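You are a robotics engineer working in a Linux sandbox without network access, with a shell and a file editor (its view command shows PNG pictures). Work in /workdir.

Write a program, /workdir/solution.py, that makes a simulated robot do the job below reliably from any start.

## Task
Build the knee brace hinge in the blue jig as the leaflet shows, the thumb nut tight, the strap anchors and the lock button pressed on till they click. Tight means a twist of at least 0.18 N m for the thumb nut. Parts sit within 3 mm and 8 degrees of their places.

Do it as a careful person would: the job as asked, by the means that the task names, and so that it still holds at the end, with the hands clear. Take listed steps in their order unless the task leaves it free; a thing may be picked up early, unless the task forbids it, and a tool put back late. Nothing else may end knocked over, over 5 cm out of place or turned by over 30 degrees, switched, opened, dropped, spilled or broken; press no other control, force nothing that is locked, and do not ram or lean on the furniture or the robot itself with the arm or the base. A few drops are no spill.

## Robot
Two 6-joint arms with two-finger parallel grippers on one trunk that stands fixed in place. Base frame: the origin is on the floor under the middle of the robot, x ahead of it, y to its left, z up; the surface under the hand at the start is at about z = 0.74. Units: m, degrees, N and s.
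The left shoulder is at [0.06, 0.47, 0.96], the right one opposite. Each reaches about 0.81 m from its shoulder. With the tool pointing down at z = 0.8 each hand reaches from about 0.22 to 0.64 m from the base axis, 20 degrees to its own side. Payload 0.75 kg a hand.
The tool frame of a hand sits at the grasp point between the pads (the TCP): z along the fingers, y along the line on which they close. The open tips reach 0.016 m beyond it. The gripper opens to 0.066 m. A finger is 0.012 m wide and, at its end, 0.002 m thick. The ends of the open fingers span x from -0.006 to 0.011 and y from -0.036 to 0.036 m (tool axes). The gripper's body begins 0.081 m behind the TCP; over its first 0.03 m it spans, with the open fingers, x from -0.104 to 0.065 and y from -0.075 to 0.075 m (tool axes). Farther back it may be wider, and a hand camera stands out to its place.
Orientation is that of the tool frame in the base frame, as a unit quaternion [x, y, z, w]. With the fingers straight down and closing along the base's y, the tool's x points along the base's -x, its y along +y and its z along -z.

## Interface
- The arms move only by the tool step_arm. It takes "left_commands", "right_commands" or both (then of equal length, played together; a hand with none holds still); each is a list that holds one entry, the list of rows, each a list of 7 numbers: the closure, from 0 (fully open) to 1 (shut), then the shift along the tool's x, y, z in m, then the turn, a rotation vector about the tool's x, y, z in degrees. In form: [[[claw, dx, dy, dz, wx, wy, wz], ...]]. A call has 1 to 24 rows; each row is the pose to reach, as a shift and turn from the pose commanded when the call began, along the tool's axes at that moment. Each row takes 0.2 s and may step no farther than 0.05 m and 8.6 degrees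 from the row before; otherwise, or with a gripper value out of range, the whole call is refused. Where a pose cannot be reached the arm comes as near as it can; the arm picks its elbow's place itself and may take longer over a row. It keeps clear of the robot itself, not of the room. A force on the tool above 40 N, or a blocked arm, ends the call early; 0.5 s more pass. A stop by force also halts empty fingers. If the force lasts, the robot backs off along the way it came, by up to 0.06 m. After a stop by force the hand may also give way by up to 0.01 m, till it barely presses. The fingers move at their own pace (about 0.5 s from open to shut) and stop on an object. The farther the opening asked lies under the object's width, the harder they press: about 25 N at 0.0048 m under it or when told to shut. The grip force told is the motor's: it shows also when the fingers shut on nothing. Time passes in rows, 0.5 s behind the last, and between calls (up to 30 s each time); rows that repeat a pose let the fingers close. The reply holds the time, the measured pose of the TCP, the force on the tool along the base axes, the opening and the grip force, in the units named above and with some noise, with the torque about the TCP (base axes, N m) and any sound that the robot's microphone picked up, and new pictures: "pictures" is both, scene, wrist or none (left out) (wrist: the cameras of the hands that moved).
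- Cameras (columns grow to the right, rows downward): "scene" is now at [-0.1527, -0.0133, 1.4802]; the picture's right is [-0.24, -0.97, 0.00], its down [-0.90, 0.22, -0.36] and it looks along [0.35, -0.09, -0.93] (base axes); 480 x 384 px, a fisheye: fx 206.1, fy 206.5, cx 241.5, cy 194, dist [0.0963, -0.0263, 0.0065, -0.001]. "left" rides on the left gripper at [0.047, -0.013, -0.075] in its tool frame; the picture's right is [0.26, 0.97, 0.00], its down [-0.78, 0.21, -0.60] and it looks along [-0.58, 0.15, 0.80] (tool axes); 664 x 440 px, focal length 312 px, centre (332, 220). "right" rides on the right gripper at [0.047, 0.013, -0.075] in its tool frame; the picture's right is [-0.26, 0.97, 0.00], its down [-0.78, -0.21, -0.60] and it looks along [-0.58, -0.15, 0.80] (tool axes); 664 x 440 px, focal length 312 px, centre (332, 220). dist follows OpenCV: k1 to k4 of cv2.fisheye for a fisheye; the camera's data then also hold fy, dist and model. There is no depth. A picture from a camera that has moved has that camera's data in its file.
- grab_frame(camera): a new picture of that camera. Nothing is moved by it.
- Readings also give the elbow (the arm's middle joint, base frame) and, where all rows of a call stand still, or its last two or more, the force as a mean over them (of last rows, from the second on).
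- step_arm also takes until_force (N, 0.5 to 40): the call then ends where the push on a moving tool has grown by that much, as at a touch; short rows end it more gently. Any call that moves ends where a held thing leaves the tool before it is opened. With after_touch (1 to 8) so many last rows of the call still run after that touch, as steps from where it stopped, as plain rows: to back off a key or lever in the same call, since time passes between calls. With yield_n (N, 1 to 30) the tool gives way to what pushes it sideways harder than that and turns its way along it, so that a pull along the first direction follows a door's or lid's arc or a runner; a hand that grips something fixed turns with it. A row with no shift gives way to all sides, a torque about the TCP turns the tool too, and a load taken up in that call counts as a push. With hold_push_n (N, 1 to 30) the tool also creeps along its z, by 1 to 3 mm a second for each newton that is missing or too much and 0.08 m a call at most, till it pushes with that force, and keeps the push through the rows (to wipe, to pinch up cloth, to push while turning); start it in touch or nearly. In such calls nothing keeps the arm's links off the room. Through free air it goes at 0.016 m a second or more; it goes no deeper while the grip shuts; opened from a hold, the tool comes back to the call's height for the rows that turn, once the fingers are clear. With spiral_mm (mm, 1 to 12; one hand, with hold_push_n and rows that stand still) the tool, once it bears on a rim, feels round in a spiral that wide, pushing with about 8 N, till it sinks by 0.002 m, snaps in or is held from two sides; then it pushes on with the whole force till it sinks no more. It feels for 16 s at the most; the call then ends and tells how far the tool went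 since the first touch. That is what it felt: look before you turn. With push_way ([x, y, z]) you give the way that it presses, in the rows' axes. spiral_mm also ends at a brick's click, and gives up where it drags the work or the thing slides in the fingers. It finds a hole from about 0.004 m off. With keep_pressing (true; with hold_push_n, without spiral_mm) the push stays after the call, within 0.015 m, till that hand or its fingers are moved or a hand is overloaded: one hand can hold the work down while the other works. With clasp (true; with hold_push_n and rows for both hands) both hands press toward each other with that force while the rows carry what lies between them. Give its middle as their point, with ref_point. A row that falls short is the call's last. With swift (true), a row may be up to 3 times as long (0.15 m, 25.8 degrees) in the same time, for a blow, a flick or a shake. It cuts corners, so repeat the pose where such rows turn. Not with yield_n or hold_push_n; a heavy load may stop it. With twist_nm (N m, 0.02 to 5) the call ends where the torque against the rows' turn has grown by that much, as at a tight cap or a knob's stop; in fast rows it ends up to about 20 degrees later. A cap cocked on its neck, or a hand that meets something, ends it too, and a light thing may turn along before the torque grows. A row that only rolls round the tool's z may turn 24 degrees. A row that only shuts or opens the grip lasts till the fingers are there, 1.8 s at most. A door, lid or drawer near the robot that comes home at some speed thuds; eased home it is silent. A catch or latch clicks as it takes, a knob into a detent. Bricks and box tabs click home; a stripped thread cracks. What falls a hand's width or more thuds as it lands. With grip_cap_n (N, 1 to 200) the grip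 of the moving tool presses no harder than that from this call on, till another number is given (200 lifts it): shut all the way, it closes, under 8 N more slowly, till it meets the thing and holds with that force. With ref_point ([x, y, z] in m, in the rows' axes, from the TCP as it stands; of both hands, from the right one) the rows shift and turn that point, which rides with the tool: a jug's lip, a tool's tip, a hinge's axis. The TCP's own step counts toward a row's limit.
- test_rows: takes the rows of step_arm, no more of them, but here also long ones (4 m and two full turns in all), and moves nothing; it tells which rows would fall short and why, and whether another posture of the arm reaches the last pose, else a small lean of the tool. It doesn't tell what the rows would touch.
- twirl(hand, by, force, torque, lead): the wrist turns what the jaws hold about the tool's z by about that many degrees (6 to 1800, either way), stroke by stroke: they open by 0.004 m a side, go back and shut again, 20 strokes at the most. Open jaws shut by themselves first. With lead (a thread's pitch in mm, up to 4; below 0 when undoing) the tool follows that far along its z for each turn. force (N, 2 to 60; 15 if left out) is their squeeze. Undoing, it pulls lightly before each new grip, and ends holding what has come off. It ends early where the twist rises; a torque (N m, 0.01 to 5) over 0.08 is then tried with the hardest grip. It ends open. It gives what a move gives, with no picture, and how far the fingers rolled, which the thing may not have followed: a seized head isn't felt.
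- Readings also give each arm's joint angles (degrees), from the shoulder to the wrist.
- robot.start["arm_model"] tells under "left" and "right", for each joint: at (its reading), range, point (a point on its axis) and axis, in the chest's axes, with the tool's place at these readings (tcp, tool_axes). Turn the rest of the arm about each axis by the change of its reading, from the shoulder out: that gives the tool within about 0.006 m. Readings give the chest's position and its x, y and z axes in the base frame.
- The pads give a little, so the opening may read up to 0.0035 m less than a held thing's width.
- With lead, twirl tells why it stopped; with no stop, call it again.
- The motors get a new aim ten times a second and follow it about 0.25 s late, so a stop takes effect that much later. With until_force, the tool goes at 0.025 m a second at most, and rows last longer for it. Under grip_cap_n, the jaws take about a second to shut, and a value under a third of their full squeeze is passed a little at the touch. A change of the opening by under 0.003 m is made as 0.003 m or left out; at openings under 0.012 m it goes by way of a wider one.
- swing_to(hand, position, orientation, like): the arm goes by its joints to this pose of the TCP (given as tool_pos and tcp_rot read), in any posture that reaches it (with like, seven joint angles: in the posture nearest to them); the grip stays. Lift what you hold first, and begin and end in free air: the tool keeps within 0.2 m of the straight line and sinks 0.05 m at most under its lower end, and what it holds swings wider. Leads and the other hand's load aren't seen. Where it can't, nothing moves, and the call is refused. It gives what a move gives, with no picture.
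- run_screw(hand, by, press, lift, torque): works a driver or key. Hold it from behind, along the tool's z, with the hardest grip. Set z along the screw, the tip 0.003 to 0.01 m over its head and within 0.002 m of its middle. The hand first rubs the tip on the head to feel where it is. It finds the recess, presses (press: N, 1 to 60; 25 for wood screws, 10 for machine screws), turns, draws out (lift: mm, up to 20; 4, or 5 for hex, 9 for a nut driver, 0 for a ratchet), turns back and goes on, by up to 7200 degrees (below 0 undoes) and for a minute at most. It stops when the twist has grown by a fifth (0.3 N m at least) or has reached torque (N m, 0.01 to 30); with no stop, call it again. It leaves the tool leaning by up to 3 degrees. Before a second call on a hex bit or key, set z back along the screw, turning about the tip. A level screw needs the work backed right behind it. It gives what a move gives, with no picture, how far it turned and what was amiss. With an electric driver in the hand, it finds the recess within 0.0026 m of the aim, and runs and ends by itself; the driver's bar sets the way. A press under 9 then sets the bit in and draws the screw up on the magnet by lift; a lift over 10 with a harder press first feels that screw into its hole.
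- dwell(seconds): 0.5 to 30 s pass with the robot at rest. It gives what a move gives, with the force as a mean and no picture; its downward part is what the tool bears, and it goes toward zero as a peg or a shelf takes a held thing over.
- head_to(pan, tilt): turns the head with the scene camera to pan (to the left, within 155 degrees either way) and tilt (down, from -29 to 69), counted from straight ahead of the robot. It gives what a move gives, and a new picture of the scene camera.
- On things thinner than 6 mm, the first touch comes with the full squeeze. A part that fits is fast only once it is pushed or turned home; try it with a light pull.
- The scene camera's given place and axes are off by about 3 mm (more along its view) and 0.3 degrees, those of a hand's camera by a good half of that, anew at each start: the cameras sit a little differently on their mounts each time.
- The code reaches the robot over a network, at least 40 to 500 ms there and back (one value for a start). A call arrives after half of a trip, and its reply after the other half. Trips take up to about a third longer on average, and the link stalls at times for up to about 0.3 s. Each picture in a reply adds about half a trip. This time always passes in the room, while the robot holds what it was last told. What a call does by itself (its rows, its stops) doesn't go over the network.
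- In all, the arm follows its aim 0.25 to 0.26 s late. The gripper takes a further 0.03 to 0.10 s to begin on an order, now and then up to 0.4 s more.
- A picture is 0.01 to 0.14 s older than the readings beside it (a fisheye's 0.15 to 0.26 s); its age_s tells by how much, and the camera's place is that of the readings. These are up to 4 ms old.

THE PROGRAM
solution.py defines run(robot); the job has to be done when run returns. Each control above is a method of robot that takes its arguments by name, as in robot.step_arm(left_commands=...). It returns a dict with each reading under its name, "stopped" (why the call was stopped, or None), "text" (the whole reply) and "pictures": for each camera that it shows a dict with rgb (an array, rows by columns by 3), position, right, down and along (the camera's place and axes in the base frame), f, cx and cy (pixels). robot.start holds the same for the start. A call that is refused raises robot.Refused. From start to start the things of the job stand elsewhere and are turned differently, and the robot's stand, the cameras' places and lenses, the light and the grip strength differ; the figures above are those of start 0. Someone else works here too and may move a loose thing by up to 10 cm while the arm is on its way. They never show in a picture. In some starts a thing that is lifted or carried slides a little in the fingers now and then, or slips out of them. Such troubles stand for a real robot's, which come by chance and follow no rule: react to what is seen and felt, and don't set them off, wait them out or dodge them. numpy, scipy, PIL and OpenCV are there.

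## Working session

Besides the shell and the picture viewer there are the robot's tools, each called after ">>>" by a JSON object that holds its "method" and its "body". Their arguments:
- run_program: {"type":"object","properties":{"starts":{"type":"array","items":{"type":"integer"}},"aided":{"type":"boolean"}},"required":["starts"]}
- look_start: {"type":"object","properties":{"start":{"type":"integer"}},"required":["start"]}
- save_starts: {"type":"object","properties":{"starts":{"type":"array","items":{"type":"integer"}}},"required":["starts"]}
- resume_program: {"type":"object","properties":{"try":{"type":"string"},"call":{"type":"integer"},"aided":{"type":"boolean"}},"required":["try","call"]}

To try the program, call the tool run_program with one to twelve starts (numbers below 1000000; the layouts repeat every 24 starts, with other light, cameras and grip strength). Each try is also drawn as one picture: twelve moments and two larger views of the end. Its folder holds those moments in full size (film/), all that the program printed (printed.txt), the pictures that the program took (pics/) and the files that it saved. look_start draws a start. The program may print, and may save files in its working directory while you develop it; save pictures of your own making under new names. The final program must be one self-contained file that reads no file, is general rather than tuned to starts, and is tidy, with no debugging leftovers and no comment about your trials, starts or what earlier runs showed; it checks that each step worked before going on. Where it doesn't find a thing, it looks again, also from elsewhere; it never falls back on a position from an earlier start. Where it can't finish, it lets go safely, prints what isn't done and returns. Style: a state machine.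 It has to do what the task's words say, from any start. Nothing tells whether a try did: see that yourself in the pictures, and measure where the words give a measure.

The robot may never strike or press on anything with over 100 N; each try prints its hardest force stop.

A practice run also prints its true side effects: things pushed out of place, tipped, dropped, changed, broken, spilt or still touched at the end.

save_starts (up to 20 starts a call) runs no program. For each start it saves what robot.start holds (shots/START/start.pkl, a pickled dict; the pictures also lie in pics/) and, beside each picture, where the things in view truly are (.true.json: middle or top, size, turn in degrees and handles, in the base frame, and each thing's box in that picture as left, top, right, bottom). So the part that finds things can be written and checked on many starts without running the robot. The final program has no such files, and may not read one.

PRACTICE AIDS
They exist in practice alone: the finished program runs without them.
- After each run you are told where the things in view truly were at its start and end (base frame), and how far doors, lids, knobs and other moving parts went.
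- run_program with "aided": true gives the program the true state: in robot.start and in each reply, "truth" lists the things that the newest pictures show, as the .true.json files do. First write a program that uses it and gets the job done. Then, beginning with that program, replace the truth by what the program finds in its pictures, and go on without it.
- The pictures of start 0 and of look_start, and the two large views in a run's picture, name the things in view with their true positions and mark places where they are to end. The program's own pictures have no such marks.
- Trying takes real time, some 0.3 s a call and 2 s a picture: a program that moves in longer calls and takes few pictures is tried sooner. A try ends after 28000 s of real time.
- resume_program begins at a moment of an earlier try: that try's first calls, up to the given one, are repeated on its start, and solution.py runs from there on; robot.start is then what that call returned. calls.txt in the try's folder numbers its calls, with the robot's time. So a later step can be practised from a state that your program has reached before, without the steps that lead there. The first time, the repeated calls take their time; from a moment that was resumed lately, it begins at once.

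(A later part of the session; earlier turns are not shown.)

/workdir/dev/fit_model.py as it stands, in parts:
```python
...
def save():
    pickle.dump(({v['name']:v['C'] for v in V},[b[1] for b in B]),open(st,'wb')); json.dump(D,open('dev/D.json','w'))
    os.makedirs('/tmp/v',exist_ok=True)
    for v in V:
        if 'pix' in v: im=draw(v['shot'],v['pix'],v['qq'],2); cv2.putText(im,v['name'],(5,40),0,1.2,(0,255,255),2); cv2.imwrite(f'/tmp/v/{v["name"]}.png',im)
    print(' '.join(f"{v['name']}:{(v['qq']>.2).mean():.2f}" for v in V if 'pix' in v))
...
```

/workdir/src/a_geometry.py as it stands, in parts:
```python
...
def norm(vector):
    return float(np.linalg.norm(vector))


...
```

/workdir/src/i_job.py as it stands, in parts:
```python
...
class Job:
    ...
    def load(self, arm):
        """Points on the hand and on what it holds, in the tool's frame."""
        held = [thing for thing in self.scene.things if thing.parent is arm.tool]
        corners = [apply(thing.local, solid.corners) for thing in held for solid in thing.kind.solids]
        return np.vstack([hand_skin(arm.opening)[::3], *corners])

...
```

```bash
cd /workdir; cat src/g_scene.py | sed -n 1,135p; sed -n 60,153p src/f_arm.py; sed -n 186,266p src/f_arm.py
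```

```text
# ---------------------------------------------------------------- keeping track of the table by sight

def level(shift, yaw):
    """Covariance for a thing that lies flat."""
    return spread(shift, 0.05 * DEG, yaw, 0.15 * MM)


LOOSE, LEANING = level(4 * MM, 8 * DEG), spread(4 * MM, 6 * DEG, 8 * DEG)
NEARLY_ROUND = ("hub", "plate")
Find = namedtuple("Find", "name place leans fit")


def has_room(relief, find):
    return relief.buried(find.name, find.place, 5 * MM if find.leans else 2 * MM) < 0.12


def astray(place, cov, far):
    """Poses that lie so many standard deviations off a place, both ways along each of the main directions of its doubt."""
    units = np.array([MM] * 3 + [2 * DEG] * 3)
    sizes, ways = np.linalg.eigh(cov / np.outer(units, units))
    return [nudge(place, sign * far * np.sqrt(size) * way * units) for size, way in zip(sizes[1:], ways.T[1:]) for sign in (1, -1)]


class Scene:
    def __init__(self, robot):
        self.belief = Belief()
        self.arms = {hand: Arm(robot, self.belief, hand) for hand in HANDS}
        self.things = []
        self.jig = self.tray = None

    def add(self, name, parent, local, cov, play):
        self.things.append(Thing(self.belief, name, parent, local, cov, play))
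        return self.things[-1]

    def calibrate(self, arm, shot):
        """Find how the camera sits on its mount from the outline of the fingers."""
        solids = [Solid(apply(place, solid.corners) / MM, solid.colour, solid.seen) for finger, place in arm.fingers() for solid in finger]
        wall = [([prism("table", oblong(3000, 3000), 500, 510, seen=False)], np.eye(4))]
        place, cov = self.belief.expect(arm.camera, arm.tool)
        fit = fit_thing(shot, solids, place, 2 * cov, wall)
        if fit.support > 0.35:
            self.belief.absorb(arm.camera, arm.tool, fit)
        return fit.support > 0.35

    def fit(self, arm, shot, solids, start, prior, thing=None, steady=False):
        """Fit solids in a shot amid all else. With steady, what stands on the table moves along with them."""
        view = inverse(arm.camera.world())
        hands = [(solids, view @ other.tool.world() @ place) for other in self.arms.values()
                 for solids, place in other.fingers() + [(PALM, np.eye(4))] * (other is not arm)]
        rest = [other for other in self.things if other is not thing and not other.lost]
        hands += [(other.kind.solids, view @ other.world()) for other in rest if isinstance(other.parent, Tool)]
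        standing = [(other.kind.solids, view @ other.world()) for other in rest if not isinstance(other.parent, Tool)]
        standing.append((TABLE, view @ pose([0.69, 0, TABLE_Z])))
        if not steady:
            return fit_thing(shot, solids, start, prior, hands + standing)
        back = inverse(view @ thing.world())
        return fit_thing(shot, solids, start, prior, hands, [(other, back @ place) for other, place in standing])

    def see_fixture(self, arm, shot, fixture):
        """Take the camera's pose from the jig or the tray."""
        place, cov = self.belief.expect(arm.camera, fixture)
        corners = apply(place, fixture.kind.solids[0].corners)
        if (shot.inside(shot.project(corners)) & (corners[:, 2] > 0.02)).sum() < 4:
            return False
        turning = both_halves(np.eye(3)) @ lever(place[:3, 3])
        prior = 2 * cov + turning @ spread(0.7 * MM, 0.3 * DEG) @ turning.T
        fits = [self.fit(arm, shot, fixture.kind.solids, place, prior, fixture, True)]
        draws = np.random.default_rng(0).multivariate_normal(np.zeros(6), cov + turning @ spread(1 * MM, 0.5 * DEG) @ turning.T, 6)
        for draw in draws:
            if fits[-1].support > 0.6 or not fits[0].count or fits[0].support > 0.45 and np.trace(cov[3:, 3:]) < DEG ** 2:
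                break
            fits.append(self.fit(arm, shot, fixture.kind.solids, nudge(place, draw), prior + cov, fixture, True))
        fit = max(fits, key=lambda f: f.support)
        LOG(f"  {arm.hand} {fixture.name} {fit.support:.2f} n{fit.count:.0f} tries {len(fits)}", shot, arm, fixture, fit)
        if fit.support < 0.42 or fit.count < 25:
            return False
        if self.belief.surprise(arm.camera, fixture, fit) > 25:
            arm.tool.forget(0.0)
            fixture.loosen(fixture.play)
        self.belief.absorb(arm.camera, fixture, fit)
        return True

    def see(self, arm, shot, thing, least=0.5, farthest=np.inf):
        """Update a part's pose. Tells whether it is about where it was believed to be."""
        place, cov = self.belief.expect(arm.camera, thing)
        axes = both_halves(arm.camera.world()[:3, :3].T @ thing.outer()[:3, :3])
        play = axes @ thing.play @ axes.T
        doubt = 2 * cov + play
        fit = self.fit(arm, shot, thing.kind.solids, place, 2 * cov + 0.02 * play, thing)
        if fit.support < 0.75:
            wide = self.fit(arm, shot, thing.kind.solids, place, doubt, thing)
            fit = wide if wide.count > 1.1 * fit.count and wide.support > fit.support else fit
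        for far in (1.7, 3.2):
            if fit.support < 0.7 and fit.count > 15:
                fits = [self.fit(arm, shot, thing.kind.solids, start, doubt, thing) for start in astray(place, doubt, far)]
                best = max(fits, key=lambda other: other.count * other.support)
                fit = best if best.count > 1.2 * fit.count and best.support > max(0.7, fit.support + 0.15) else fit
        if thing.name in NEARLY_ROUND and thing.parent is None:
            fit = self.best_turn(arm, shot, LIES[thing.name][0], fit, doubt, thing)
        LOG(f"  {arm.hand} {thing.name} {fit.support:.2f} n{fit.count:.0f}", shot, arm, thing, fit)
        if fit.support < least or fit.count < 8 or norm(gap(fit.place, place)[:3]) > farthest:
            return False
        if self.belief.surprise(arm.camera, thing, fit) > 20:
            thing.loosen(thing.play + np.diag([0, 0, 0, 0, 0, yaw_of(inverse(place) @ fit.place) ** 2]))
        self.belief.absorb(arm.camera, thing, fit)
        return True

    def best_turn(self, arm, shot, lie, fit, prior, thing=None):
        """A thing of which the most striking piece is round may fit better when turned."""
        starts = [fit.place @ inverse(lie.place) @ yawed(angle * DEG) @ lie.place for angle in range(18, 360, 18)]
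        best = max((self.fit(arm, shot, KINDS[lie.name].solids, start, prior, thing) for start in starts), key=lambda other: other.support)
        return best if best.support > fit.support + 0.02 else fit

    def photograph(self, arm):
        shot = arm.shot()
        shot.anchored = any([self.see_fixture(arm, shot, fixture) for fixture in (self.jig, self.tray)])
        return shot

    def look(self, arm, *things):
        shot = self.photograph(arm)
        return [self.see(arm, shot, thing) for thing in things]

    def hidden(self, arm, shot):
        """For every second pixel, whether the camera's own fingers are in the way."""
        mask = np.zeros(shot.image[::2, ::2].shape[:2], np.uint8)
        fingers = [(solids, inverse(arm.camera.local) @ place) for solids, place in arm.fingers()]
        for piece in Sketch(shot, fingers).pieces:
            fill_hull(mask, piece[3] / 2, 1)
        return grown(mask, 3) > 0

    def spots(self, arm, shot, lie, fallen):
        """Where a part seems to lie in this way, as (score, pose of its pattern). A fallen one may lie on other things."""
        camera, places = arm.camera.world(), grid((0.3, 0.9), (-0.64, 0.64), 0.004, TABLE_Z)
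    def __init__(self, robot, belief, hand):
        self.robot, self.hand = robot, hand
        self.tool = Tool(belief, hand, self.joints_in(robot.start))
        self.camera = Frame(belief, self.tool, camera_mount(hand), spread(1.2 * MM, 0.15 * DEG))
        self.slack = Slack(hand)
        self.command = None
        self.closure = 0.0
        self.held_width = 0.0
        self.opening = robot.start[hand + "_opening"]
        self.reply = robot.start
        self.whites = []

    def joints_in(self, reply):
        tool = pose(reply[self.hand + "_tool_pos"], Rotation.from_quat(reply[self.hand + "_tcp_rot"]).as_matrix())
        return joints_for(self.hand, tool)

    def read(self, reply):
        self.reply = reply
        self.opening = max(0.0, reply[self.hand + "_opening"])
        self.tool.follow(self.joints_in(reply))

    def shot(self, picture=None):
        picture = picture or self.robot.grab_frame(camera=self.hand)["pictures"][self.hand]
        self.whites.append(table_white(picture["rgb"]))
        usual = np.median(self.whites, 0)
        return Shot(picture, usual * np.clip(self.whites[-1].mean() / usual.mean(), 0.9, 1.1))

    def fingers(self):
        return [(FINGERS[side], pose([0, side * self.opening / 2, 0])) for side in (1, -1)]

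    def swing(self, tool):
        """Go by the joints through free air, which also makes the commanded pose and the wrist's posture known."""
        q = self.tool.joints(tool)
        self.command = self.slack.command(q, np.sign(q - self.tool.q))
        self.read(self.robot.swing_to(hand=self.hand, position=self.command[:3, 3].tolist(),
                                      orientation=Rotation.from_matrix(self.command[:3, :3]).as_quat().tolist(),
                                      like=np.insert((q - JOINT_ZERO) / DEG, 2, 0).round(1).tolist()))

    def flipped(self):
        return self.reply[self.hand + "_joint angles"][5] < 5

    def holds(self):
        return self.opening > self.held_width - 5.5 * MM

    def heard(self, *sounds):
        return any(sound in self.reply["text"].lower() for sound in sounds)

    def send(self, commands, **options):
        """Command these poses row by row."""
        rows, before = [], self.command
        for command in commands:
            step = gap(command, before)
            count = int(max(norm(step[:3]) / 0.045, norm(step[3:]) / (8.4 * DEG))) + 1
            rows += [nudge(before, step * (k + 1) / count) for k in range(count)]
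            before = command
        for first in range(0, len(rows), 24):
            steps = [both_halves(self.command[:3, :3].T) @ gap(command, self.command) for command in rows[first:first + 24]]
            table = [[self.closure, *step[:3].round(4).tolist(), *(step[3:] / DEG).round(2).tolist()] for step in steps]
            reply = self.robot.step_arm(**{self.hand + "_commands": [table]}, **options)
            self.command = self.command @ pose(table[-1][1:4], turn(np.multiply(table[-1][4:], DEG)))
            self.read(reply)
            if reply["stopped"]:
                self.command = forward(self.hand, self.tool.q)[0]
                self.slack.doubt_command(spread(5 * MM, 0.7 * DEG))
            if reply["stopped"] or not self.holds():
                raise Interrupted(self)

    def follow(self, path, free=True, fingers_first=False, **options):
        """Pass through these joint angles, a row each, taking up each joint's friction before it is to move."""
        start = self.tool.q
        way, turned, commands = np.zeros(6), start.copy(), [self.command] * fingers_first
        path = [start, *path, path[-1]]
        for k, q in enumerate(path):
            ahead = path[min(k + 2, len(path) - 1)] - turned
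            way = np.where(np.abs(ahead) > self.WORTH_MOVING, np.sign(ahead), way)
            turned = np.where(way * (q - turned) > 0, q, turned)
            commands.append(self.slack.command(turned, way))
        self.send(commands, **options)
        if free:
            moved = (way != 0) & (np.abs(path[-1] - path[max(0, len(path) - 6)]) > 2 * self.WORTH_MOVING)
            self.command = self.slack.learn(self.command, self.tool.q, way, moved)

    def line(self, *legs):
        """Joint angles along straight ways, each given as (goal, length of a row), easing in and out."""
        start, path = self.tool.world(), []
        for goal, pace in legs:
            step = gap(goal, start)
            path += [self.tool.joints(nudge(start, step * share)) for share in eased(max(norm(step[:3]), 0.2 * norm(step[3:])) / pace)]
            start = goal
        return path

    def slide(self, goal, pace=0.012, free=True):
        self.follow(self.line((goal, pace)), free)

    def lacking(self, goal, point):
        return apply(goal, point) - apply(self.tool.world(), point)

    def glide(self, goal, point, ways):
        """From a hover, creep until a point of the hand is at its place at goal. Tells how far beside it that ends."""
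        for _ in range(5):
            lack = self.lacking(goal, point)
            if lack[2] > -0.9 * MM:
                break
            down = min(-lack[2], 5 * MM)
            level = np.clip(ways @ lack * (0.95 * down / -lack[2]) ** 0.7 * 0.85, 0, 2.5 * SLANT * down) @ ways
            self.creep(down, way=level + DOWN * creep_length(creep_rows(down)))
            LOG("glide", arm=self, goal=goal, point=point)
        return norm(self.lacking(goal, point)[:2])

    def sink(self, goal, point):
        """Lower a point of the hand gently to its height at goal, or until it is held up."""
        stalls = 0
        while -self.lacking(goal, point)[2] > 1 * MM and stalls < 2:
            before = -self.lacking(goal, point)[2]
            self.creep(before)
            LOG(f"sink {before / MM:.1f}", arm=self, goal=goal, point=point)
            stalls += -self.lacking(goal, point)[2] > 0.7 * before

    def travel(self, goal, rise):
        """Go by the joints. rise tells for a pose on the way how much higher the hand has to pass."""
        start, end = self.tool.q, self.tool.joints(goal)
        rows = max(norm(goal[:3, 3] - self.tool.world()[:3, 3]) / 0.026, np.abs(end - start).max() / (5 * DEG))
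        path = np.array([start + share * (end - start) for share in [0, *eased(rows)]])
        models = [self.tool.model(q) for q in path]
        rises = np.array([max(0.0, rise(tool)) for tool, _ in models])
        order = np.arange(len(path))
        rises = (rises - 0.012 * np.abs(order - order[:, None])).max(1)
        lifts = np.outer(rises / [slopes[2, 1] for _, slopes in models], [0, 1, 0, 0, 0, 0])
        up, down = (np.linspace(0, 1, int(rises[k] / 0.012 + 0.7), endpoint=False)[:, None] * lifts[k] for k in (0, -1))
        self.follow([*(start + up), *(path + lifts), *(end + down[::-1]), end])

    def rise(self, height, pace=0.012):
        goal = raised(self.tool.world(), height)
        for _ in range(3):
            self.slide(goal, pace)
            if self.lacking(goal, np.zeros(3))[2] < 6 * MM:
                break

    def creep(self, distance, force=3, way=DOWN):
        """Push along a way for about that far. Unlike a move to a pose, this adds no scatter."""
        rows, before = creep_rows(distance), forward(self.hand, self.tool.q)[0]
        way = gap(forward(self.hand, self.tool.joints(shifted(self.tool.world(), way / norm(way) * 5 * MM)))[0], before)[:3]
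        way /= norm(way)
        self.send([self.command] * rows, hold_push_n=force, push_way=(way @ self.command[:3, :3]).round(3).tolist())
        gone, free = gap(forward(self.hand, self.tool.q)[0], before)[:3] @ way, creep_length(rows) * max(1, force / 15)
        self.command = shifted(self.command, way * min(free, gone + (1.3 * force - 1) * MM))
        doubt = np.r_[way, 0, 0, 0] * (0.3 * MM + 0.6 * np.clip(free - gone, 0, force * MM))
        self.slack.doubt_command(np.outer(doubt, doubt))

    def giving_way(self):
        """The way in which to push so that the soft joints press straight down."""
        slopes = forward(self.hand, self.tool.q)[1][:3]
        return slopes * self.SOFTNESS @ slopes.T @ DOWN

    def open_on_the_way(self, opening):
        self.closure = float(np.clip(1 - opening / FULL_OPENING, 0, 1))
        self.held_width = 0.0

    def grip(self, opening, **options):
        self.open_on_the_way(opening)
        self.send([self.command] * 2, **options)


def creep_rows(distance):
    return int(np.clip(distance / (3.2 * MM) + 0.85, 1, 24))


def creep_length(rows):
    """How far a push of so many rows goes through free air."""
    return max(1.6, 3.2 * rows - 1.8) * MM


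def eased(rows):
    shares = np.linspace(0, 1, int(rows) + 2)[1:]
    return shares ** 2 * (3 - 2 * shares)
```

```bash
cd /workdir; cat > /tmp/mont3.py <<'E'
import sys,json,glob,os
import numpy as np
from PIL import Image, ImageDraw
T=[]
for run in sys.argv[2:]:
    fs=sorted(glob.glob(f'runs/{run}/pics/*.png'),key=lambda f:int(os.path.basename(f).split('_')[0]))
    J=[json.load(open(f[:-4]+'.json')) for f in fs]
    P=np.array([j['position'] for j in J])
    k=next(k for k in range(len(fs)-8) if np.linalg.norm(P[k:k+8]-P[k+2],axis=1).max()<0.012)
    print(run,[os.path.basename(f)[:-4] for f in fs[k-3:k+1]],((P[k-1]-P[k+3])*1e3).round(1),((P[k]-P[k+3])*1e3).round(1))
    t=Image.open(fs[k-1]).convert('RGB').resize((442,293),Image.LANCZOS).rotate(180)
    ImageDraw.Draw(t).text((4,4),run[-7:]+' '+os.path.basename(fs[k-1]),fill=(255,0,0)); T.append(np.array(t))
Image.fromarray(np.vstack([np.hstack(T[i:i+3]) for i in range(0,len(T),3)])).save(sys.argv[1])
E
python3 /tmp/mont3.py /tmp/m1.png 030_start{42,20,38,21,22,23,31,33,39,40,41,43}; for r in runs/026_* runs/027_*; do grep -h "== reach_nut" -A3 $r/log.txt | grep "jig\|tray\| nut" | cut -c14-95 | tr '\n' '|'; echo; done | grep .
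```

```text
030_start42 ['456_right', '460_right', '464_left', '474_left'] [-20.2   1.9  41.2] [ -1.5   1.3 -10.4]
030_start20 ['467_right', '471_right', '475_left', '486_left'] [-22.5  -3.7  40.4] [-1.7  1.  -8.8]
030_start38 ['519_right', '523_right', '526_left', '537_left'] [-20.3   1.7  40.7] [-1.1  1.2 -8.9]
030_start21 ['464_right', '468_right', '472_left', '482_left'] [-18.4   0.   41.4] [ 1.3 -1.5 -2.5]
030_start22 ['459_right', '463_right', '466_left', '474_left'] [-20.5   1.2  39.6] [ 0.4 -1.6 -0.2]
030_start23 ['481_right', '485_right', '488_left', '499_left'] [-21.    0.6  40.8] [-0.2  0.3 -2.1]
030_start31 ['499_right', '503_right', '506_left', '515_left'] [-19.7   0.8  41.7] [-1.2 -1.   1.9]
030_start33 ['489_right', '493_right', '497_left', '506_left'] [-21.6   2.2  40.6] [ 0.7 -0.2 -1. ]
030_start39 ['473_right', '478_right', '481_left', '487_left'] [-21.7   2.   39.5] [-1.6  1.1  0.5]
030_start40 ['503_right', '507_right', '510_left', '519_left'] [-19.2   2.7  41.1] [-1.7 -1.5  1. ]
030_start41 ['463_right', '468_right', '471_left', '479_left'] [-19.8   3.2  42.7] [-0.5  0.7 -0.8]
030_start43 ['632_right', '636_right', '639_left', '645_left'] [-20.6   3.4  37.8] [ 1.  -0.4  0.1]
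  left jig 0.92 n45 tries 1 d [ 0.2  0.5 -0.2  0.1  0.2  0.1] s 1|  left nut 0.94 n91 d [-0.  -0.2 -0.   0.2 -0.1  1.1] s 1 | seen [593.3   9.3 800.|
  left jig 0.92 n49 tries 1 d [ 0.2  0.2 -0.1  0.2  0.2 -0. ] s 1|  left nut 0.93 n90 d [ 0.1 -0.1 -0.   0.1 -0.2  0. ] s 0 | seen [587.7   7.3 800.|
  left jig 0.96 n46 tries 1 d [ 0.6 -0.1 -0.2 -0.   0.1  0. ] s 1|  left nut 0.93 n90 d [-0.  -0.2  0.   0.  -0.1 -1.4] s 1 | seen [592.1  12.3 800.|
  left jig 0.90 n46 tries 1 d [ 0.4  0.1 -0.3  0.1  0.1 -0. ] s 1|  left nut 0.92 n90 d [ 0.  -0.  -0.   0.1 -0.2 -0.6] s 0 | seen [594.2  16.2 800.|
  left jig 0.91 n42 tries 1 d [-0.   0.2 -0.   0.1  0.1  0. ] s 0|  left nut 0.92 n89 d [ 0.2 -0.1  0.   0.1 -0.1 -2.3] s 3 | seen [594.8  13.3 800.|
  left jig 0.90 n45 tries 1 d [ 0.1 -0.  -0.1  0.   0.1 -0. ] s 0|  left nut 0.92 n90 d [-0.  -0.3 -0.1  0.1 -0.1  0.8] s 1 | seen [588.3  10.3 800.|
  left jig 0.89 n24 tries 1 d [-0.2 -0.1  0.3  0.   0.1  0.1] s 0|  left nut 0.89 n94 d [ 0.4 -0.   0.   0.1 -0.  -1.1] s 1 | seen [598.6   7.  800.|
  left jig 0.50 n23 tries 1 d [ 0.1  0.3 -0.1  0.1  0.1 -0.1] s 1|  left nut 0.89 n84 d [ 0.1 -0.2 -0.   0.1 -0.3 -2. ] s 2 | seen [589.3  15.5 800.|
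  left jig 0.92 n44 tries 1 d [ 0.3  0.5 -0.   0.1  0.1 -0.1] s 1|  left nut 0.93 n91 d [ 0.  -0.2 -0.   0.2 -0.1 -0.1] s 0 | seen [590.6   6.5 800.|
  left jig 0.87 n52 tries 1 d [-0.1  0.3  0.3  0.1  0.2 -0. ] s 2|  left nut 0.95 n90 d [ 0.4 -0.  -0.3  0.1 -0.   0.7] s 1 | seen [594.8  64.6 799.|
  left jig 0.86 n45 tries 1 d [-0.4  0.1  0.1 -0.   0.2 -0. ] s 0|  left nut 0.93 n90 d [-0.1 -0.3 -0.1  0.2 -0.1  0. ] s 1 | seen [592.6  11.3 800.|
  left jig 0.90 n45 tries 1 d [-0.2  0.4 -0.2  0.1  0.2 -0. ] s 1|  left nut 0.95 n94 d [ 0.2  0.3 -0.   0.1 -0.1  1.3] s 1 | seen [593.5  14.2 800.|
  left jig 0.94 n46 tries 1 d [-0.2 -0.1  0.1  0.1  0.2  0. ] s 1|  left nut 0.94 n93 d [ 0.1 -0.1 -0.1  0.2 -0.1  1.8] s 2 | seen [592.8  15.3 800.|
  left jig 0.88 n43 tries 1 d [-0.3  0.5 -0.1  0.   0.2  0. ] s 1|  left nut 0.94 n95 d [ 0.3 -0.1 -0.   0.1 -0.   1.7] s 2 | seen [592.4   8.7 800.|
  left jig 0.94 n44 tries 1 d [ 0.3  0.3 -0.3  0.1  0.1  0. ] s 1|  left nut 0.89 n86 d [ 0.2  0.   0.   0.2  0.  -1.8] s 2 | seen [591.5  12.4 800.|
  left jig 0.88 n43 tries 1 d [ 0.1  0.1  0.3 -0.   0.1  0. ] s 0|  left nut 0.92 n90 d [ 0.1 -0.  -0.   0.2 -0.1 -1.2] s 1 | seen [594.1   6.3 800.|
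  left jig 0.94 n48 tries 1 d [ 0.1  0.2 -0.2  0.1  0.2 -0.1] s 1|  left nut 0.90 n91 d [ 0.1 -0.2  0.1  0.1 -0.2 -0.5] s 1 | seen [588.5  11.  800.|
  left jig 0.87 n49 tries 1 d [-0.1  0.2  0.4  0.1  0.1 -0. ] s 1|  left nut 0.94 n93 d [ 0.2 -0.1 -0.1  0.2 -0.   2. ] s 2 | seen [588.2  11.3 800.|
```

View /tmp/m1.png

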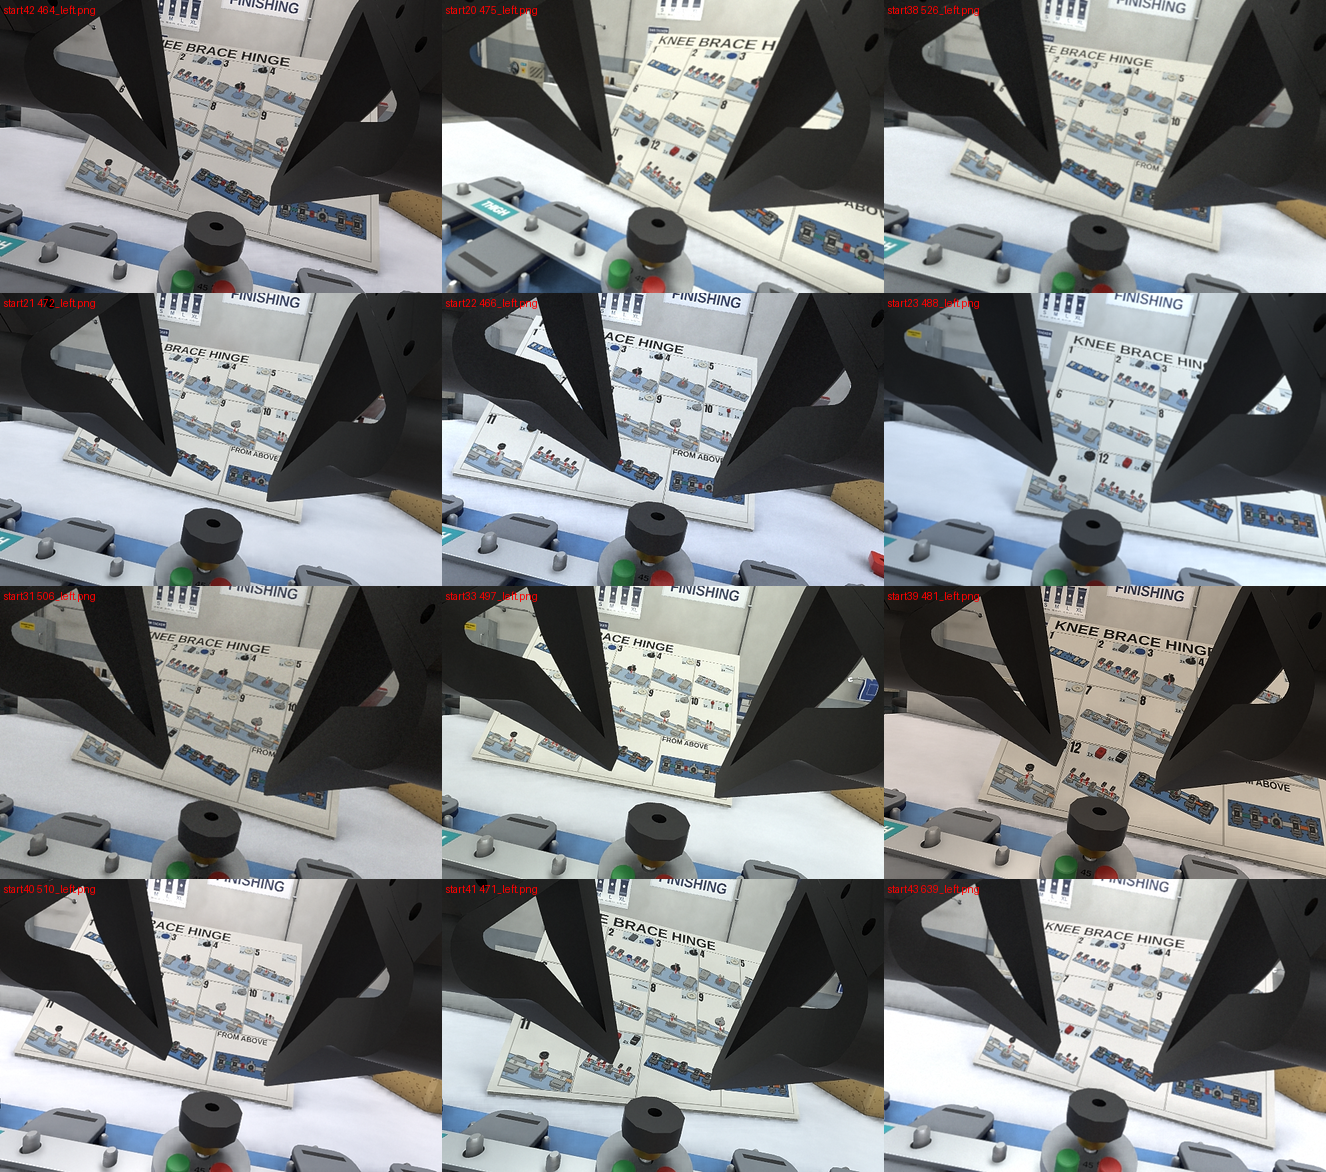

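```bash
cd /workdir; for r in runs/02[3-9]_*; do [ -f $r/log.txt ] || continue; awk '/== reach_nut/{p=1} p&&/hover|glide/{sub(/.*\] +(hover|glide): miss /,""); sub(/\] \[.*F/,"] F"); sub(/ open.*/,""); printf "%s; ",$0} p&&/stroke 1 turned/{sub(/.*miss/,"");sub(/\] \[.*/,"]"); print " => " $0; exit}' $r/log.txt | sed "s|^|${r:5}: |" | tr -s ' ' | cut -c1-260; done; diff <(sed -n '/def glide/,/^def creep_rows/p' runs/027_start12/solution.py) <(sed -n '/def glide/,/^def creep_rows/p' src/f_arm.py); sed -n 1,59p src/f_arm.py
```

```text
023_start3: [-1.9 -0.4 11.3] F [-2. 3. 1.]; [-1.4 -0.5 8.1] F [-3. 4. 1.]; [0.3 0.1 2.3] F [-3. 3. 1.]; [ 0.8 -0.4 3.1] F [-1. 1. 1.]; [0.6 0.2 0.2] F [-2. 3. 0.]; 
024_start4: [-3.2 -0.1 10.9] F [-4. 4. 1.]; [-1.7 -0.1 6. ] F [-4. 4. 0.]; [-0.4 -0.6 2.7] F [-3. 4. 1.]; [ 0.9 0.6 -0.1] F [-3. 4. -0.]; 
026_start0: [-1.9 -0.2 10.1] F [-4. 4. 1.]; [-1.5 0.1 5.6] F [-4. 3. 1.]; [ 0.1 -0.3 1.4] F [-3. 2. 1.]; [ 0.1 -0.1 -0.4] F [-3. 4. 2.]; => [-0.2 -0.7 0.1]
026_start1: [-4.1 0.1 8.6] F [-3. 3. 1.]; [-2.4 -0.2 4.9] F [-4. 3. 1.]; [ 0.1 -0.2 -0.1] F [-4. 5. 1.]; => [-1.4 -0.7 -0.7]
026_start2: [0.3 2.9 9.4] F [-4. 5. 1.]; [0.2 1.3 5.2] F [-4. 5. 0.]; [ 0.1 -0.3 0.4] F [-3. 3. 1.]; => [-1.1 -1.8 -0.4]
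026_start3: [0.1 2.9 9. ] F [-4. 4. 1.]; [0.1 1.9 3.8] F [-4. 4. 1.]; [-0.2 -0.9 -0.1] F [-4. 4. 0.]; => [-0.9 -1.9 -1.2]
026_start4: [-1.6 0.2 9.1] F [-4. 3. 1.]; [-0.9 -0. 4.8] F [-4. 3. 1.]; [-0.4 0.1 0.1] F [-4. 3. 0.]; => [ 0.8 -0. -0.2]
026_start5: [ 1.2 1.1 10.5] F [-0. 1. 1.]; [ 2.1 -0.2 11. ] F [-0. -0. 1.]; [ 1.7 -0. 7.5] F [ 1. -1. 1.]; [ 0.5 -0.4 -0.2] F [1. 0. 1.]; => [-2.1 -1.2 -3.2]
026_start6: [-1.7 -0.1 9.8] F [-5. 4. 1.]; [-1.7 -0.3 4.8] F [-4. 4. 0.]; [-0. -0. 0.3] F [-4. 4. 2.]; => [-0.2 -0.7 0. ]
026_start8: [-3.5 -1.1 10.6] F [-4. 4. 2.]; [-2.1 -0.3 5.9] F [-4. 3. 1.]; [-0.4 0.4 1. ] F [-4. 4. 1.]; [-0.2 0.1 -0.7] F [-4. 4. 1.]; => [ 0.1 -3. 1.3]
027_start10: [ 1.1 -2.9 11.2] F [ 1. -1. 0.]; [-0.5 -1.6 4.2] F [ 1. -1. 1.]; [ 0.6 -0.5 2.8] F [ 1. -1. 1.]; [-0.2 0.3 -1.2] F [ 2. -1. -0.]; => [-1.1 -1.8 0.8]
027_start11: [ 1. -2.3 9.9] F [-0. 0. 1.]; [-0.1 -1.9 3. ] F [ 1. -1. 1.]; [-0.8 -0.6 -0.5] F [ 1. -1. 0.]; => [ 0.6 0.3 -1.6]
027_start12: [ 0.3 -2.8 10.3] F [ 0. -1. 2.]; [-0.2 -1. 3.9] F [ 1. -0. 1.]; [-0.3 0.2 -0.7] F [ 0. -0. 1.]; => [-1. -2. -0.5]
027_start13: [ 0.2 -4.8 15.5] F [ 2. -2. -0.]; [ 0.7 -2.7 11. ] F [ 3. -3. -0.]; [-0.4 -1.3 4.4] F [ 5. -4. -0.]; [-0. 0.4 0.8] F [ 3. -3. -1.]; => [-1.7 -2.4 -1.6]
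027_start15: [3.7 0.9 8.1] F [ 2. -1. 0.]; [0.8 0.2 1.7] F [ 2. -1. -0.]; [ 0.4 0.3 -0.1] F [ 2. -1. -0.]; => [-0.3 -0.5 1. ]
027_start16: [-0.9 -3.1 8.7] F [-0. 1. 1.]; [-0.5 -1.4 4.6] F [ 1. -1. 1.]; [ 0.3 -0.7 1.6] F [ 2. -1. 1.]; [ 0.2 -0.5 0.6] F [ 1. -0. 0.]; => [-1.2 -2. 0.2]
027_start18: [-0.2 -3.2 13.3] F [ 3. -4. -2.]; [ 0.5 -1.5 9. ] F [ 4. -4. -1.]; [-0.2 0.1 3.5] F [ 3. -4. -1.]; [-0.1 -0. 3.1] F [ 4. -3. -0.]; [ 0.3 -0.2 3.5] F [ 2. -3. -0.]; [ 0.4 -0.2 3.6] F [ 1. -1. -0.]; => [-0.5 -0.4 -0.8]
027_start19: [ 0.7 -1.6 9. ] F [ 1. -1. 0.]; [ 0.4 -1.3 4.6] F [-1. -1. 1.]; [ 0.1 0.5 -1. ] F [ 1. -1. 0.]; => [-0.6 -2. -0.9]
027_start7: [ 1.7 -2.1 11.3] F [ 0. -1. 1.]; [ 1. -1.2 7. ] F [0. 0. 2.]; [ 0.6 -0.6 2.1] F [ 1. -2. 1.]; [-0.4 0.9 -3. ] F [ 2. -2. 0.]; => [-0.5 -0.7 -0.9]
027_start9: [-2. -2.6 7.6] F [-3. 3. 1.]; [-0.1 -2.6 6.7] F [-1. -1. 1.]; [ 0.5 -0.6 0.5] F [ 1. -1. 0.]; => [-0.9 -2. -0.1]


# ---------------------------------------------------------------- moving soft arms

# The last stretch down to a goal: its height, and how much it slants.
GLIDE, SLANT = 9.6 * MM, 0.17


class Interrupted(Exception):
    """A move was stopped, or what the hand held has left the fingers."""


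class Slack:
    """Learns how far from its command each joint comes to rest: sag under weight, and friction against its way."""

    # Per joint, in degrees: sag, sag per N m more than the usual load, friction, friction per N m more.
    USUAL = np.array([[0, 0, 0.22, 0], [1.4, 0.15, 0.78, 0.07], [0.5, 0.15, 0.46, 0.05],
                      [0, 1.1, 0.14, 0], [0.07, 0.4, 0.1, 0], [0, 0, 0.27, 0]]) * DEG
    DOUBT = np.array([[0.03, 0, 0.06, 0], [0.15, 0.04, 0.1, 0.02], [0.2, 0.2, 0.1, 0.08],
                      [0.08, 0.6, 0.05, 0], [0.1, 0.5, 0.06, 0.1], [0.08, 0, 0.08, 0]]) * DEG
    LOAD = np.array([0, 8.5, 3.8, 0, 0, 0])

    def __init__(self, hand):
        self.hand = hand
        self.values = self.USUAL.ravel()
        self.cov = np.diag(np.r_[self.DOUBT.ravel() ** 2, np.diag(spread(0.5 * MM, 0.1 * DEG))])

    def terms(self, q, way):
        load = weight_torques(self.hand, q) - self.LOAD
        return (np.eye(6)[:, :, None] * np.c_[np.ones(6), load, -way, -way * load]).reshape(6, 24)

    def command(self, q, way):
        """The pose to command so that the joints, each going its way (1, -1, or 0 for staying), rest at q."""
        return forward(self.hand, q - self.terms(q, way) @ self.values)[0]

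    def doubt_command(self, cov):
        self.cov[24:, 24:] += cov

    def learn(self, command, q, way, moved):
        """Learn from where the joints have come to rest. Gives the pose that they show to be commanded."""
        slopes = forward(self.hand, q)[1]
        rows = np.c_[slopes @ self.terms(q, way), np.eye(6)]
        unexplained = np.where(moved, 0.04 * DEG, 1.0 * DEG)
        noise = spread(0.7 * MM, 0.12 * DEG) + slopes * unexplained ** 2 @ slopes.T
        miss = gap(self.command(q, way), command)
        self.doubt_command(spread(0.06 * MM, 0.01 * DEG))
        if miss @ np.linalg.solve(rows @ self.cov @ rows.T + noise, miss) > 40:
            LOG(f"    heal {self.hand} {(miss / ([MM] * 3 + [DEG] * 3)).round(1)}")
            self.doubt_command(np.outer(miss, miss) + spread(1 * MM, 0.1 * DEG))
        gain = self.cov @ rows.T @ np.linalg.inv(rows @ self.cov @ rows.T + noise)
        self.cov = self.cov - gain @ rows @ self.cov
        self.values = self.values + gain[:24] @ miss
        return nudge(command, gain[24:] @ miss)


class Arm:
    WORTH_MOVING = np.array([0.02, 0.04, 0.08, 0.12, 0.1, 0.25]) * DEG
    SOFTNESS = np.array([0.3, 0.15, 0.15, 1.1, 0.4, 1.1])
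```

```bash
cd /workdir; cat dev/build.py; sed -n '/def load_snapshot/,$p' dev/z_dev.py | head -70; ls runs/027_start18/snap | tr '\n' ' ' | cut -c1-1500; cat runs/026_*/log.txt runs/027_*/log.txt | grep "stroke [0-9]* turned" | sed 's/.*miss \[//; s/\].*//' | python3 -c "
import sys,numpy as np
a=np.array([[float(v) for v in l.split()] for l in sys.stdin]); print(len(a), np.percentile(np.linalg.norm(a[:,:2],axis=1),[50,90,97,99,100]), np.percentile(a[:,2],[0,1,10,50,90,99,100]))"
```

```text
"""build.py [final | key=value ...]"""
import sys,glob,re
src=''.join(open(f).read() for f in sorted(glob.glob('/workdir/src/[a-y]_*.py')))
if sys.argv[1:]==['final']:
    src=re.sub(r'(?m)^\s*LOG\(.*\n','',src); assert 'LOG' not in src
else:
    cfg={k:(int(v) if v.lstrip('-').isdigit() else v) for k,v in (a.split('=') for a in sys.argv[1:])}
    src+=open('/workdir/dev/z_dev.py').read()+f'\nCONFIG = {cfg!r}\n'
    if 'extra' in cfg: src+=open(cfg['extra']).read()
compile(src,'solution.py','exec'); open('/workdir/solution.py','w').write(src); print(len(src.splitlines()),'lines')
def load_snapshot(path, robot):
    class Up(pickle.Unpickler):
        def persistent_load(s, i):
            if i == 'class:Plan': return lambda *a: Plan(*a) if len(a) == len(Plan._fields) else Plan(*a[:6], 0.0, *a[6:])
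            return robot if i == 'robot' else KINDS[i[5:]] if i.startswith('kind:') else globals()[i[6:]]
    return Up(open(path, 'rb')).load()

def flush_overlay():
    if DEV['im'] is not None: cv2.imwrite(f"ov/{DEV['imn']:03d}.jpg", DEV['im'][::-1, ::-1], [1, 88]); DEV['im'] = None

def LOG(text, shot=None, arm=None, thing=None, fit=None, job=None, state=None, goal=None, point=None):
    if text is None: return
    if job is not None:
        flush_overlay(); os.makedirs('snap', exist_ok=True)
        with open(f"snap/{DEV['n']:03d}_{state.__name__}.pkl", 'wb') as f: Pk(f).dump((job, state.__name__, DEV['n']))
        if state.__name__ == 'next_step': pickle.dump(DEV['calls'], open('calls.pkl', 'wb'))
        say(f"== {state.__name__} step {len(job.placed)} cpu {time.process_time() - DEV['cpu']:.0f} at {time.strftime('%H:%M:%S')}")
        if len(job.placed) >= DEV.get('stop', 99) or DEV['t'] > DEV.get('tmax', 2300): raise StopIteration
        return
    if goal is not None:
        p = GRIP_POINT if point is None else point; T = arm.tool.world(); way = -goal[:2, 0] / norm(goal[:2, 0]); R = np.array([[*way, 0], [-way[1], way[0], 0], [0, 0, 1]])
        text = f"  {text}: miss {(R @ (apply(T, p) - apply(goal, p)) / MM).round(1)} {(R @ gap(T, goal)[3:] / DEG).round(1)} F {(R @ arm.reply[arm.hand + '_force']).round(0)} open {arm.opening / MM:.1f}"
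    if shot is not None:
        os.makedirs('ov', exist_ok=True)
        if shot is not DEV['shot']:
            flush_overlay(); DEV.update(shot=shot, imn=DEV['n'], im=np.clip(shot.image[..., ::-1] * 215, 0, 255).astype(np.uint8).copy())
        if DEV['im'] is not None:
            th = [(thing.kind.solids, fit.place)] + [(s, inverse(arm.camera.local) @ p) for s, p in arm.fingers()] + [([prism('table', oblong(3000, 3000), 900, 910, False)], np.eye(4))]
            e = Sketch(shot, th).edges(5); col = (0, 200, 0) if thing.name in ('jig', 'tray') else (0, 0, 255)
            for p in shot.project(apply(fit.place, e.point)): cv2.circle(DEV['im'], tuple(np.rint(p * 16).astype(int).tolist()), 8, col, -1, cv2.LINE_AA, 4)
        place, cov = thing.belief.expect(arm.camera, thing); Rw = arm.camera.world()[:3, :3]
        text += f" d {(both_halves(Rw) @ gap(fit.place, place) / ([MM] * 3 + [DEG] * 3)).round(1)} s {thing.belief.surprise(arm.camera, thing, fit):.0f}"
        T = DEV.get('truth'); T = T.get('things', T) if isinstance(T, dict) else T
        if T and thing.name not in ('jig', 'tray'):
            W = arm.camera.world() @ fit.place; near = [t for t in T if thing.name.split()[0] in t['name'] and norm(np.subtract(t['centre'], W[:3, 3])) < 0.13]
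            if near:
                t = min(near, key=lambda t: norm(np.subtract(t['centre'], W[:3, 3])))
                text += f" | seen {(W[:3, 3] / MM).round(1)} true {t['centre'][:2]} foot {t['foot_top_z'][0]} yaw {t['yaw']} tilt {t['tilt']}"
    say(text)

def run(robot):
    robot = Recorder(robot); DEV.update(CONFIG)
    try:
        if DEV.get('snap') and robot.start['t'] > 5:
            job, state, DEV['n'] = load_snapshot(DEV['snap'], robot); state = getattr(job, DEV.get('state', state))
        else:
            job = Job(robot); state = job.start
        job.run(state)
    except StopIteration: pass
    except Exception:
        say(traceback.format_exc()); print(traceback.format_exc()[-600:])
    flush_overlay(); pickle.dump(DEV['calls'], open('calls.pkl', 'wb'))
    print('placed', len(job.placed), 't', DEV['t'], 'calls', DEV['n'], 'cpu', round(time.process_time() - DEV['cpu']))
000_start.pkl 003_survey.pkl 021_choose.pkl 021_pick.pkl 032_place.pkl 043_release.pkl 045_check.pkl 047_choose.pkl 047_next_step.pkl 047_pick.pkl 058_place.pkl 066_release.pkl 068_check.pkl 070_choose.pkl 070_next_step.pkl 070_pick.pkl 081_place.pkl 095_release.pkl 097_check.pkl 099_choose.pkl 099_next_step.pkl 099_pick.pkl 110_place.pkl 119_release.pkl 121_check.pkl 123_choose.pkl 123_next_step.pkl 123_pick.pkl 131_place.pkl 143_release.pkl 145_check.pkl 147_choose.pkl 147_next_step.pkl 147_pick.pkl 156_place.pkl 166_release.pkl 168_check.pkl 170_choose.pkl 170_next_step.pkl 170_pick.pkl 180_place.pkl 192_release.pkl 194_check.pkl 196_choose.pkl 196_next_step.pkl 196_pick.pkl 208_place.pkl 219_release.pkl 221_check.pkl 223_choose.pkl 223_next_step.pkl 223_pick.pkl 233_place.pkl 243_release.pkl 245_check.pkl 247_choose.pkl 247_next_step.pkl 247_pick.pkl 286_place.pkl 297_release.pkl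 299_check.pkl 301_choose.pkl 301_next_step.pkl 301_pick.pkl 311_place.pkl 325_release.pkl 327_check.pkl 329_choose.pkl 329_next_step.pkl 329_pick.pkl 342_place.pkl 354_release.pkl 356_check.pkl 358_choose.pkl 358_next_step.pkl 358_pick.pkl 369_place.pkl 383_release.pkl 385_check.pkl 387_choose.pkl 387_next_step.pkl 387_pick.pkl 395_place.pkl 413_release.pkl 415_check.pkl 417_choose.pkl 417_next_step.pkl 417_pick.pkl 426_place.pkl 450_release.pkl 452_check.pkl 454_reach_nut.pkl 463_screw.pkl 467_screw.pkl 471_screw.pkl 475_screw.pkl 479_screw.pkl 483_screw.pkl 487_screw.pkl 491_screw.pkl 495_screw
599 [0.78102497 1.70058773 2.16077139 2.42034376 3.0016662 ] [-3.2 -1.4 -0.5  0.2  1.   1.6  1.7]
```

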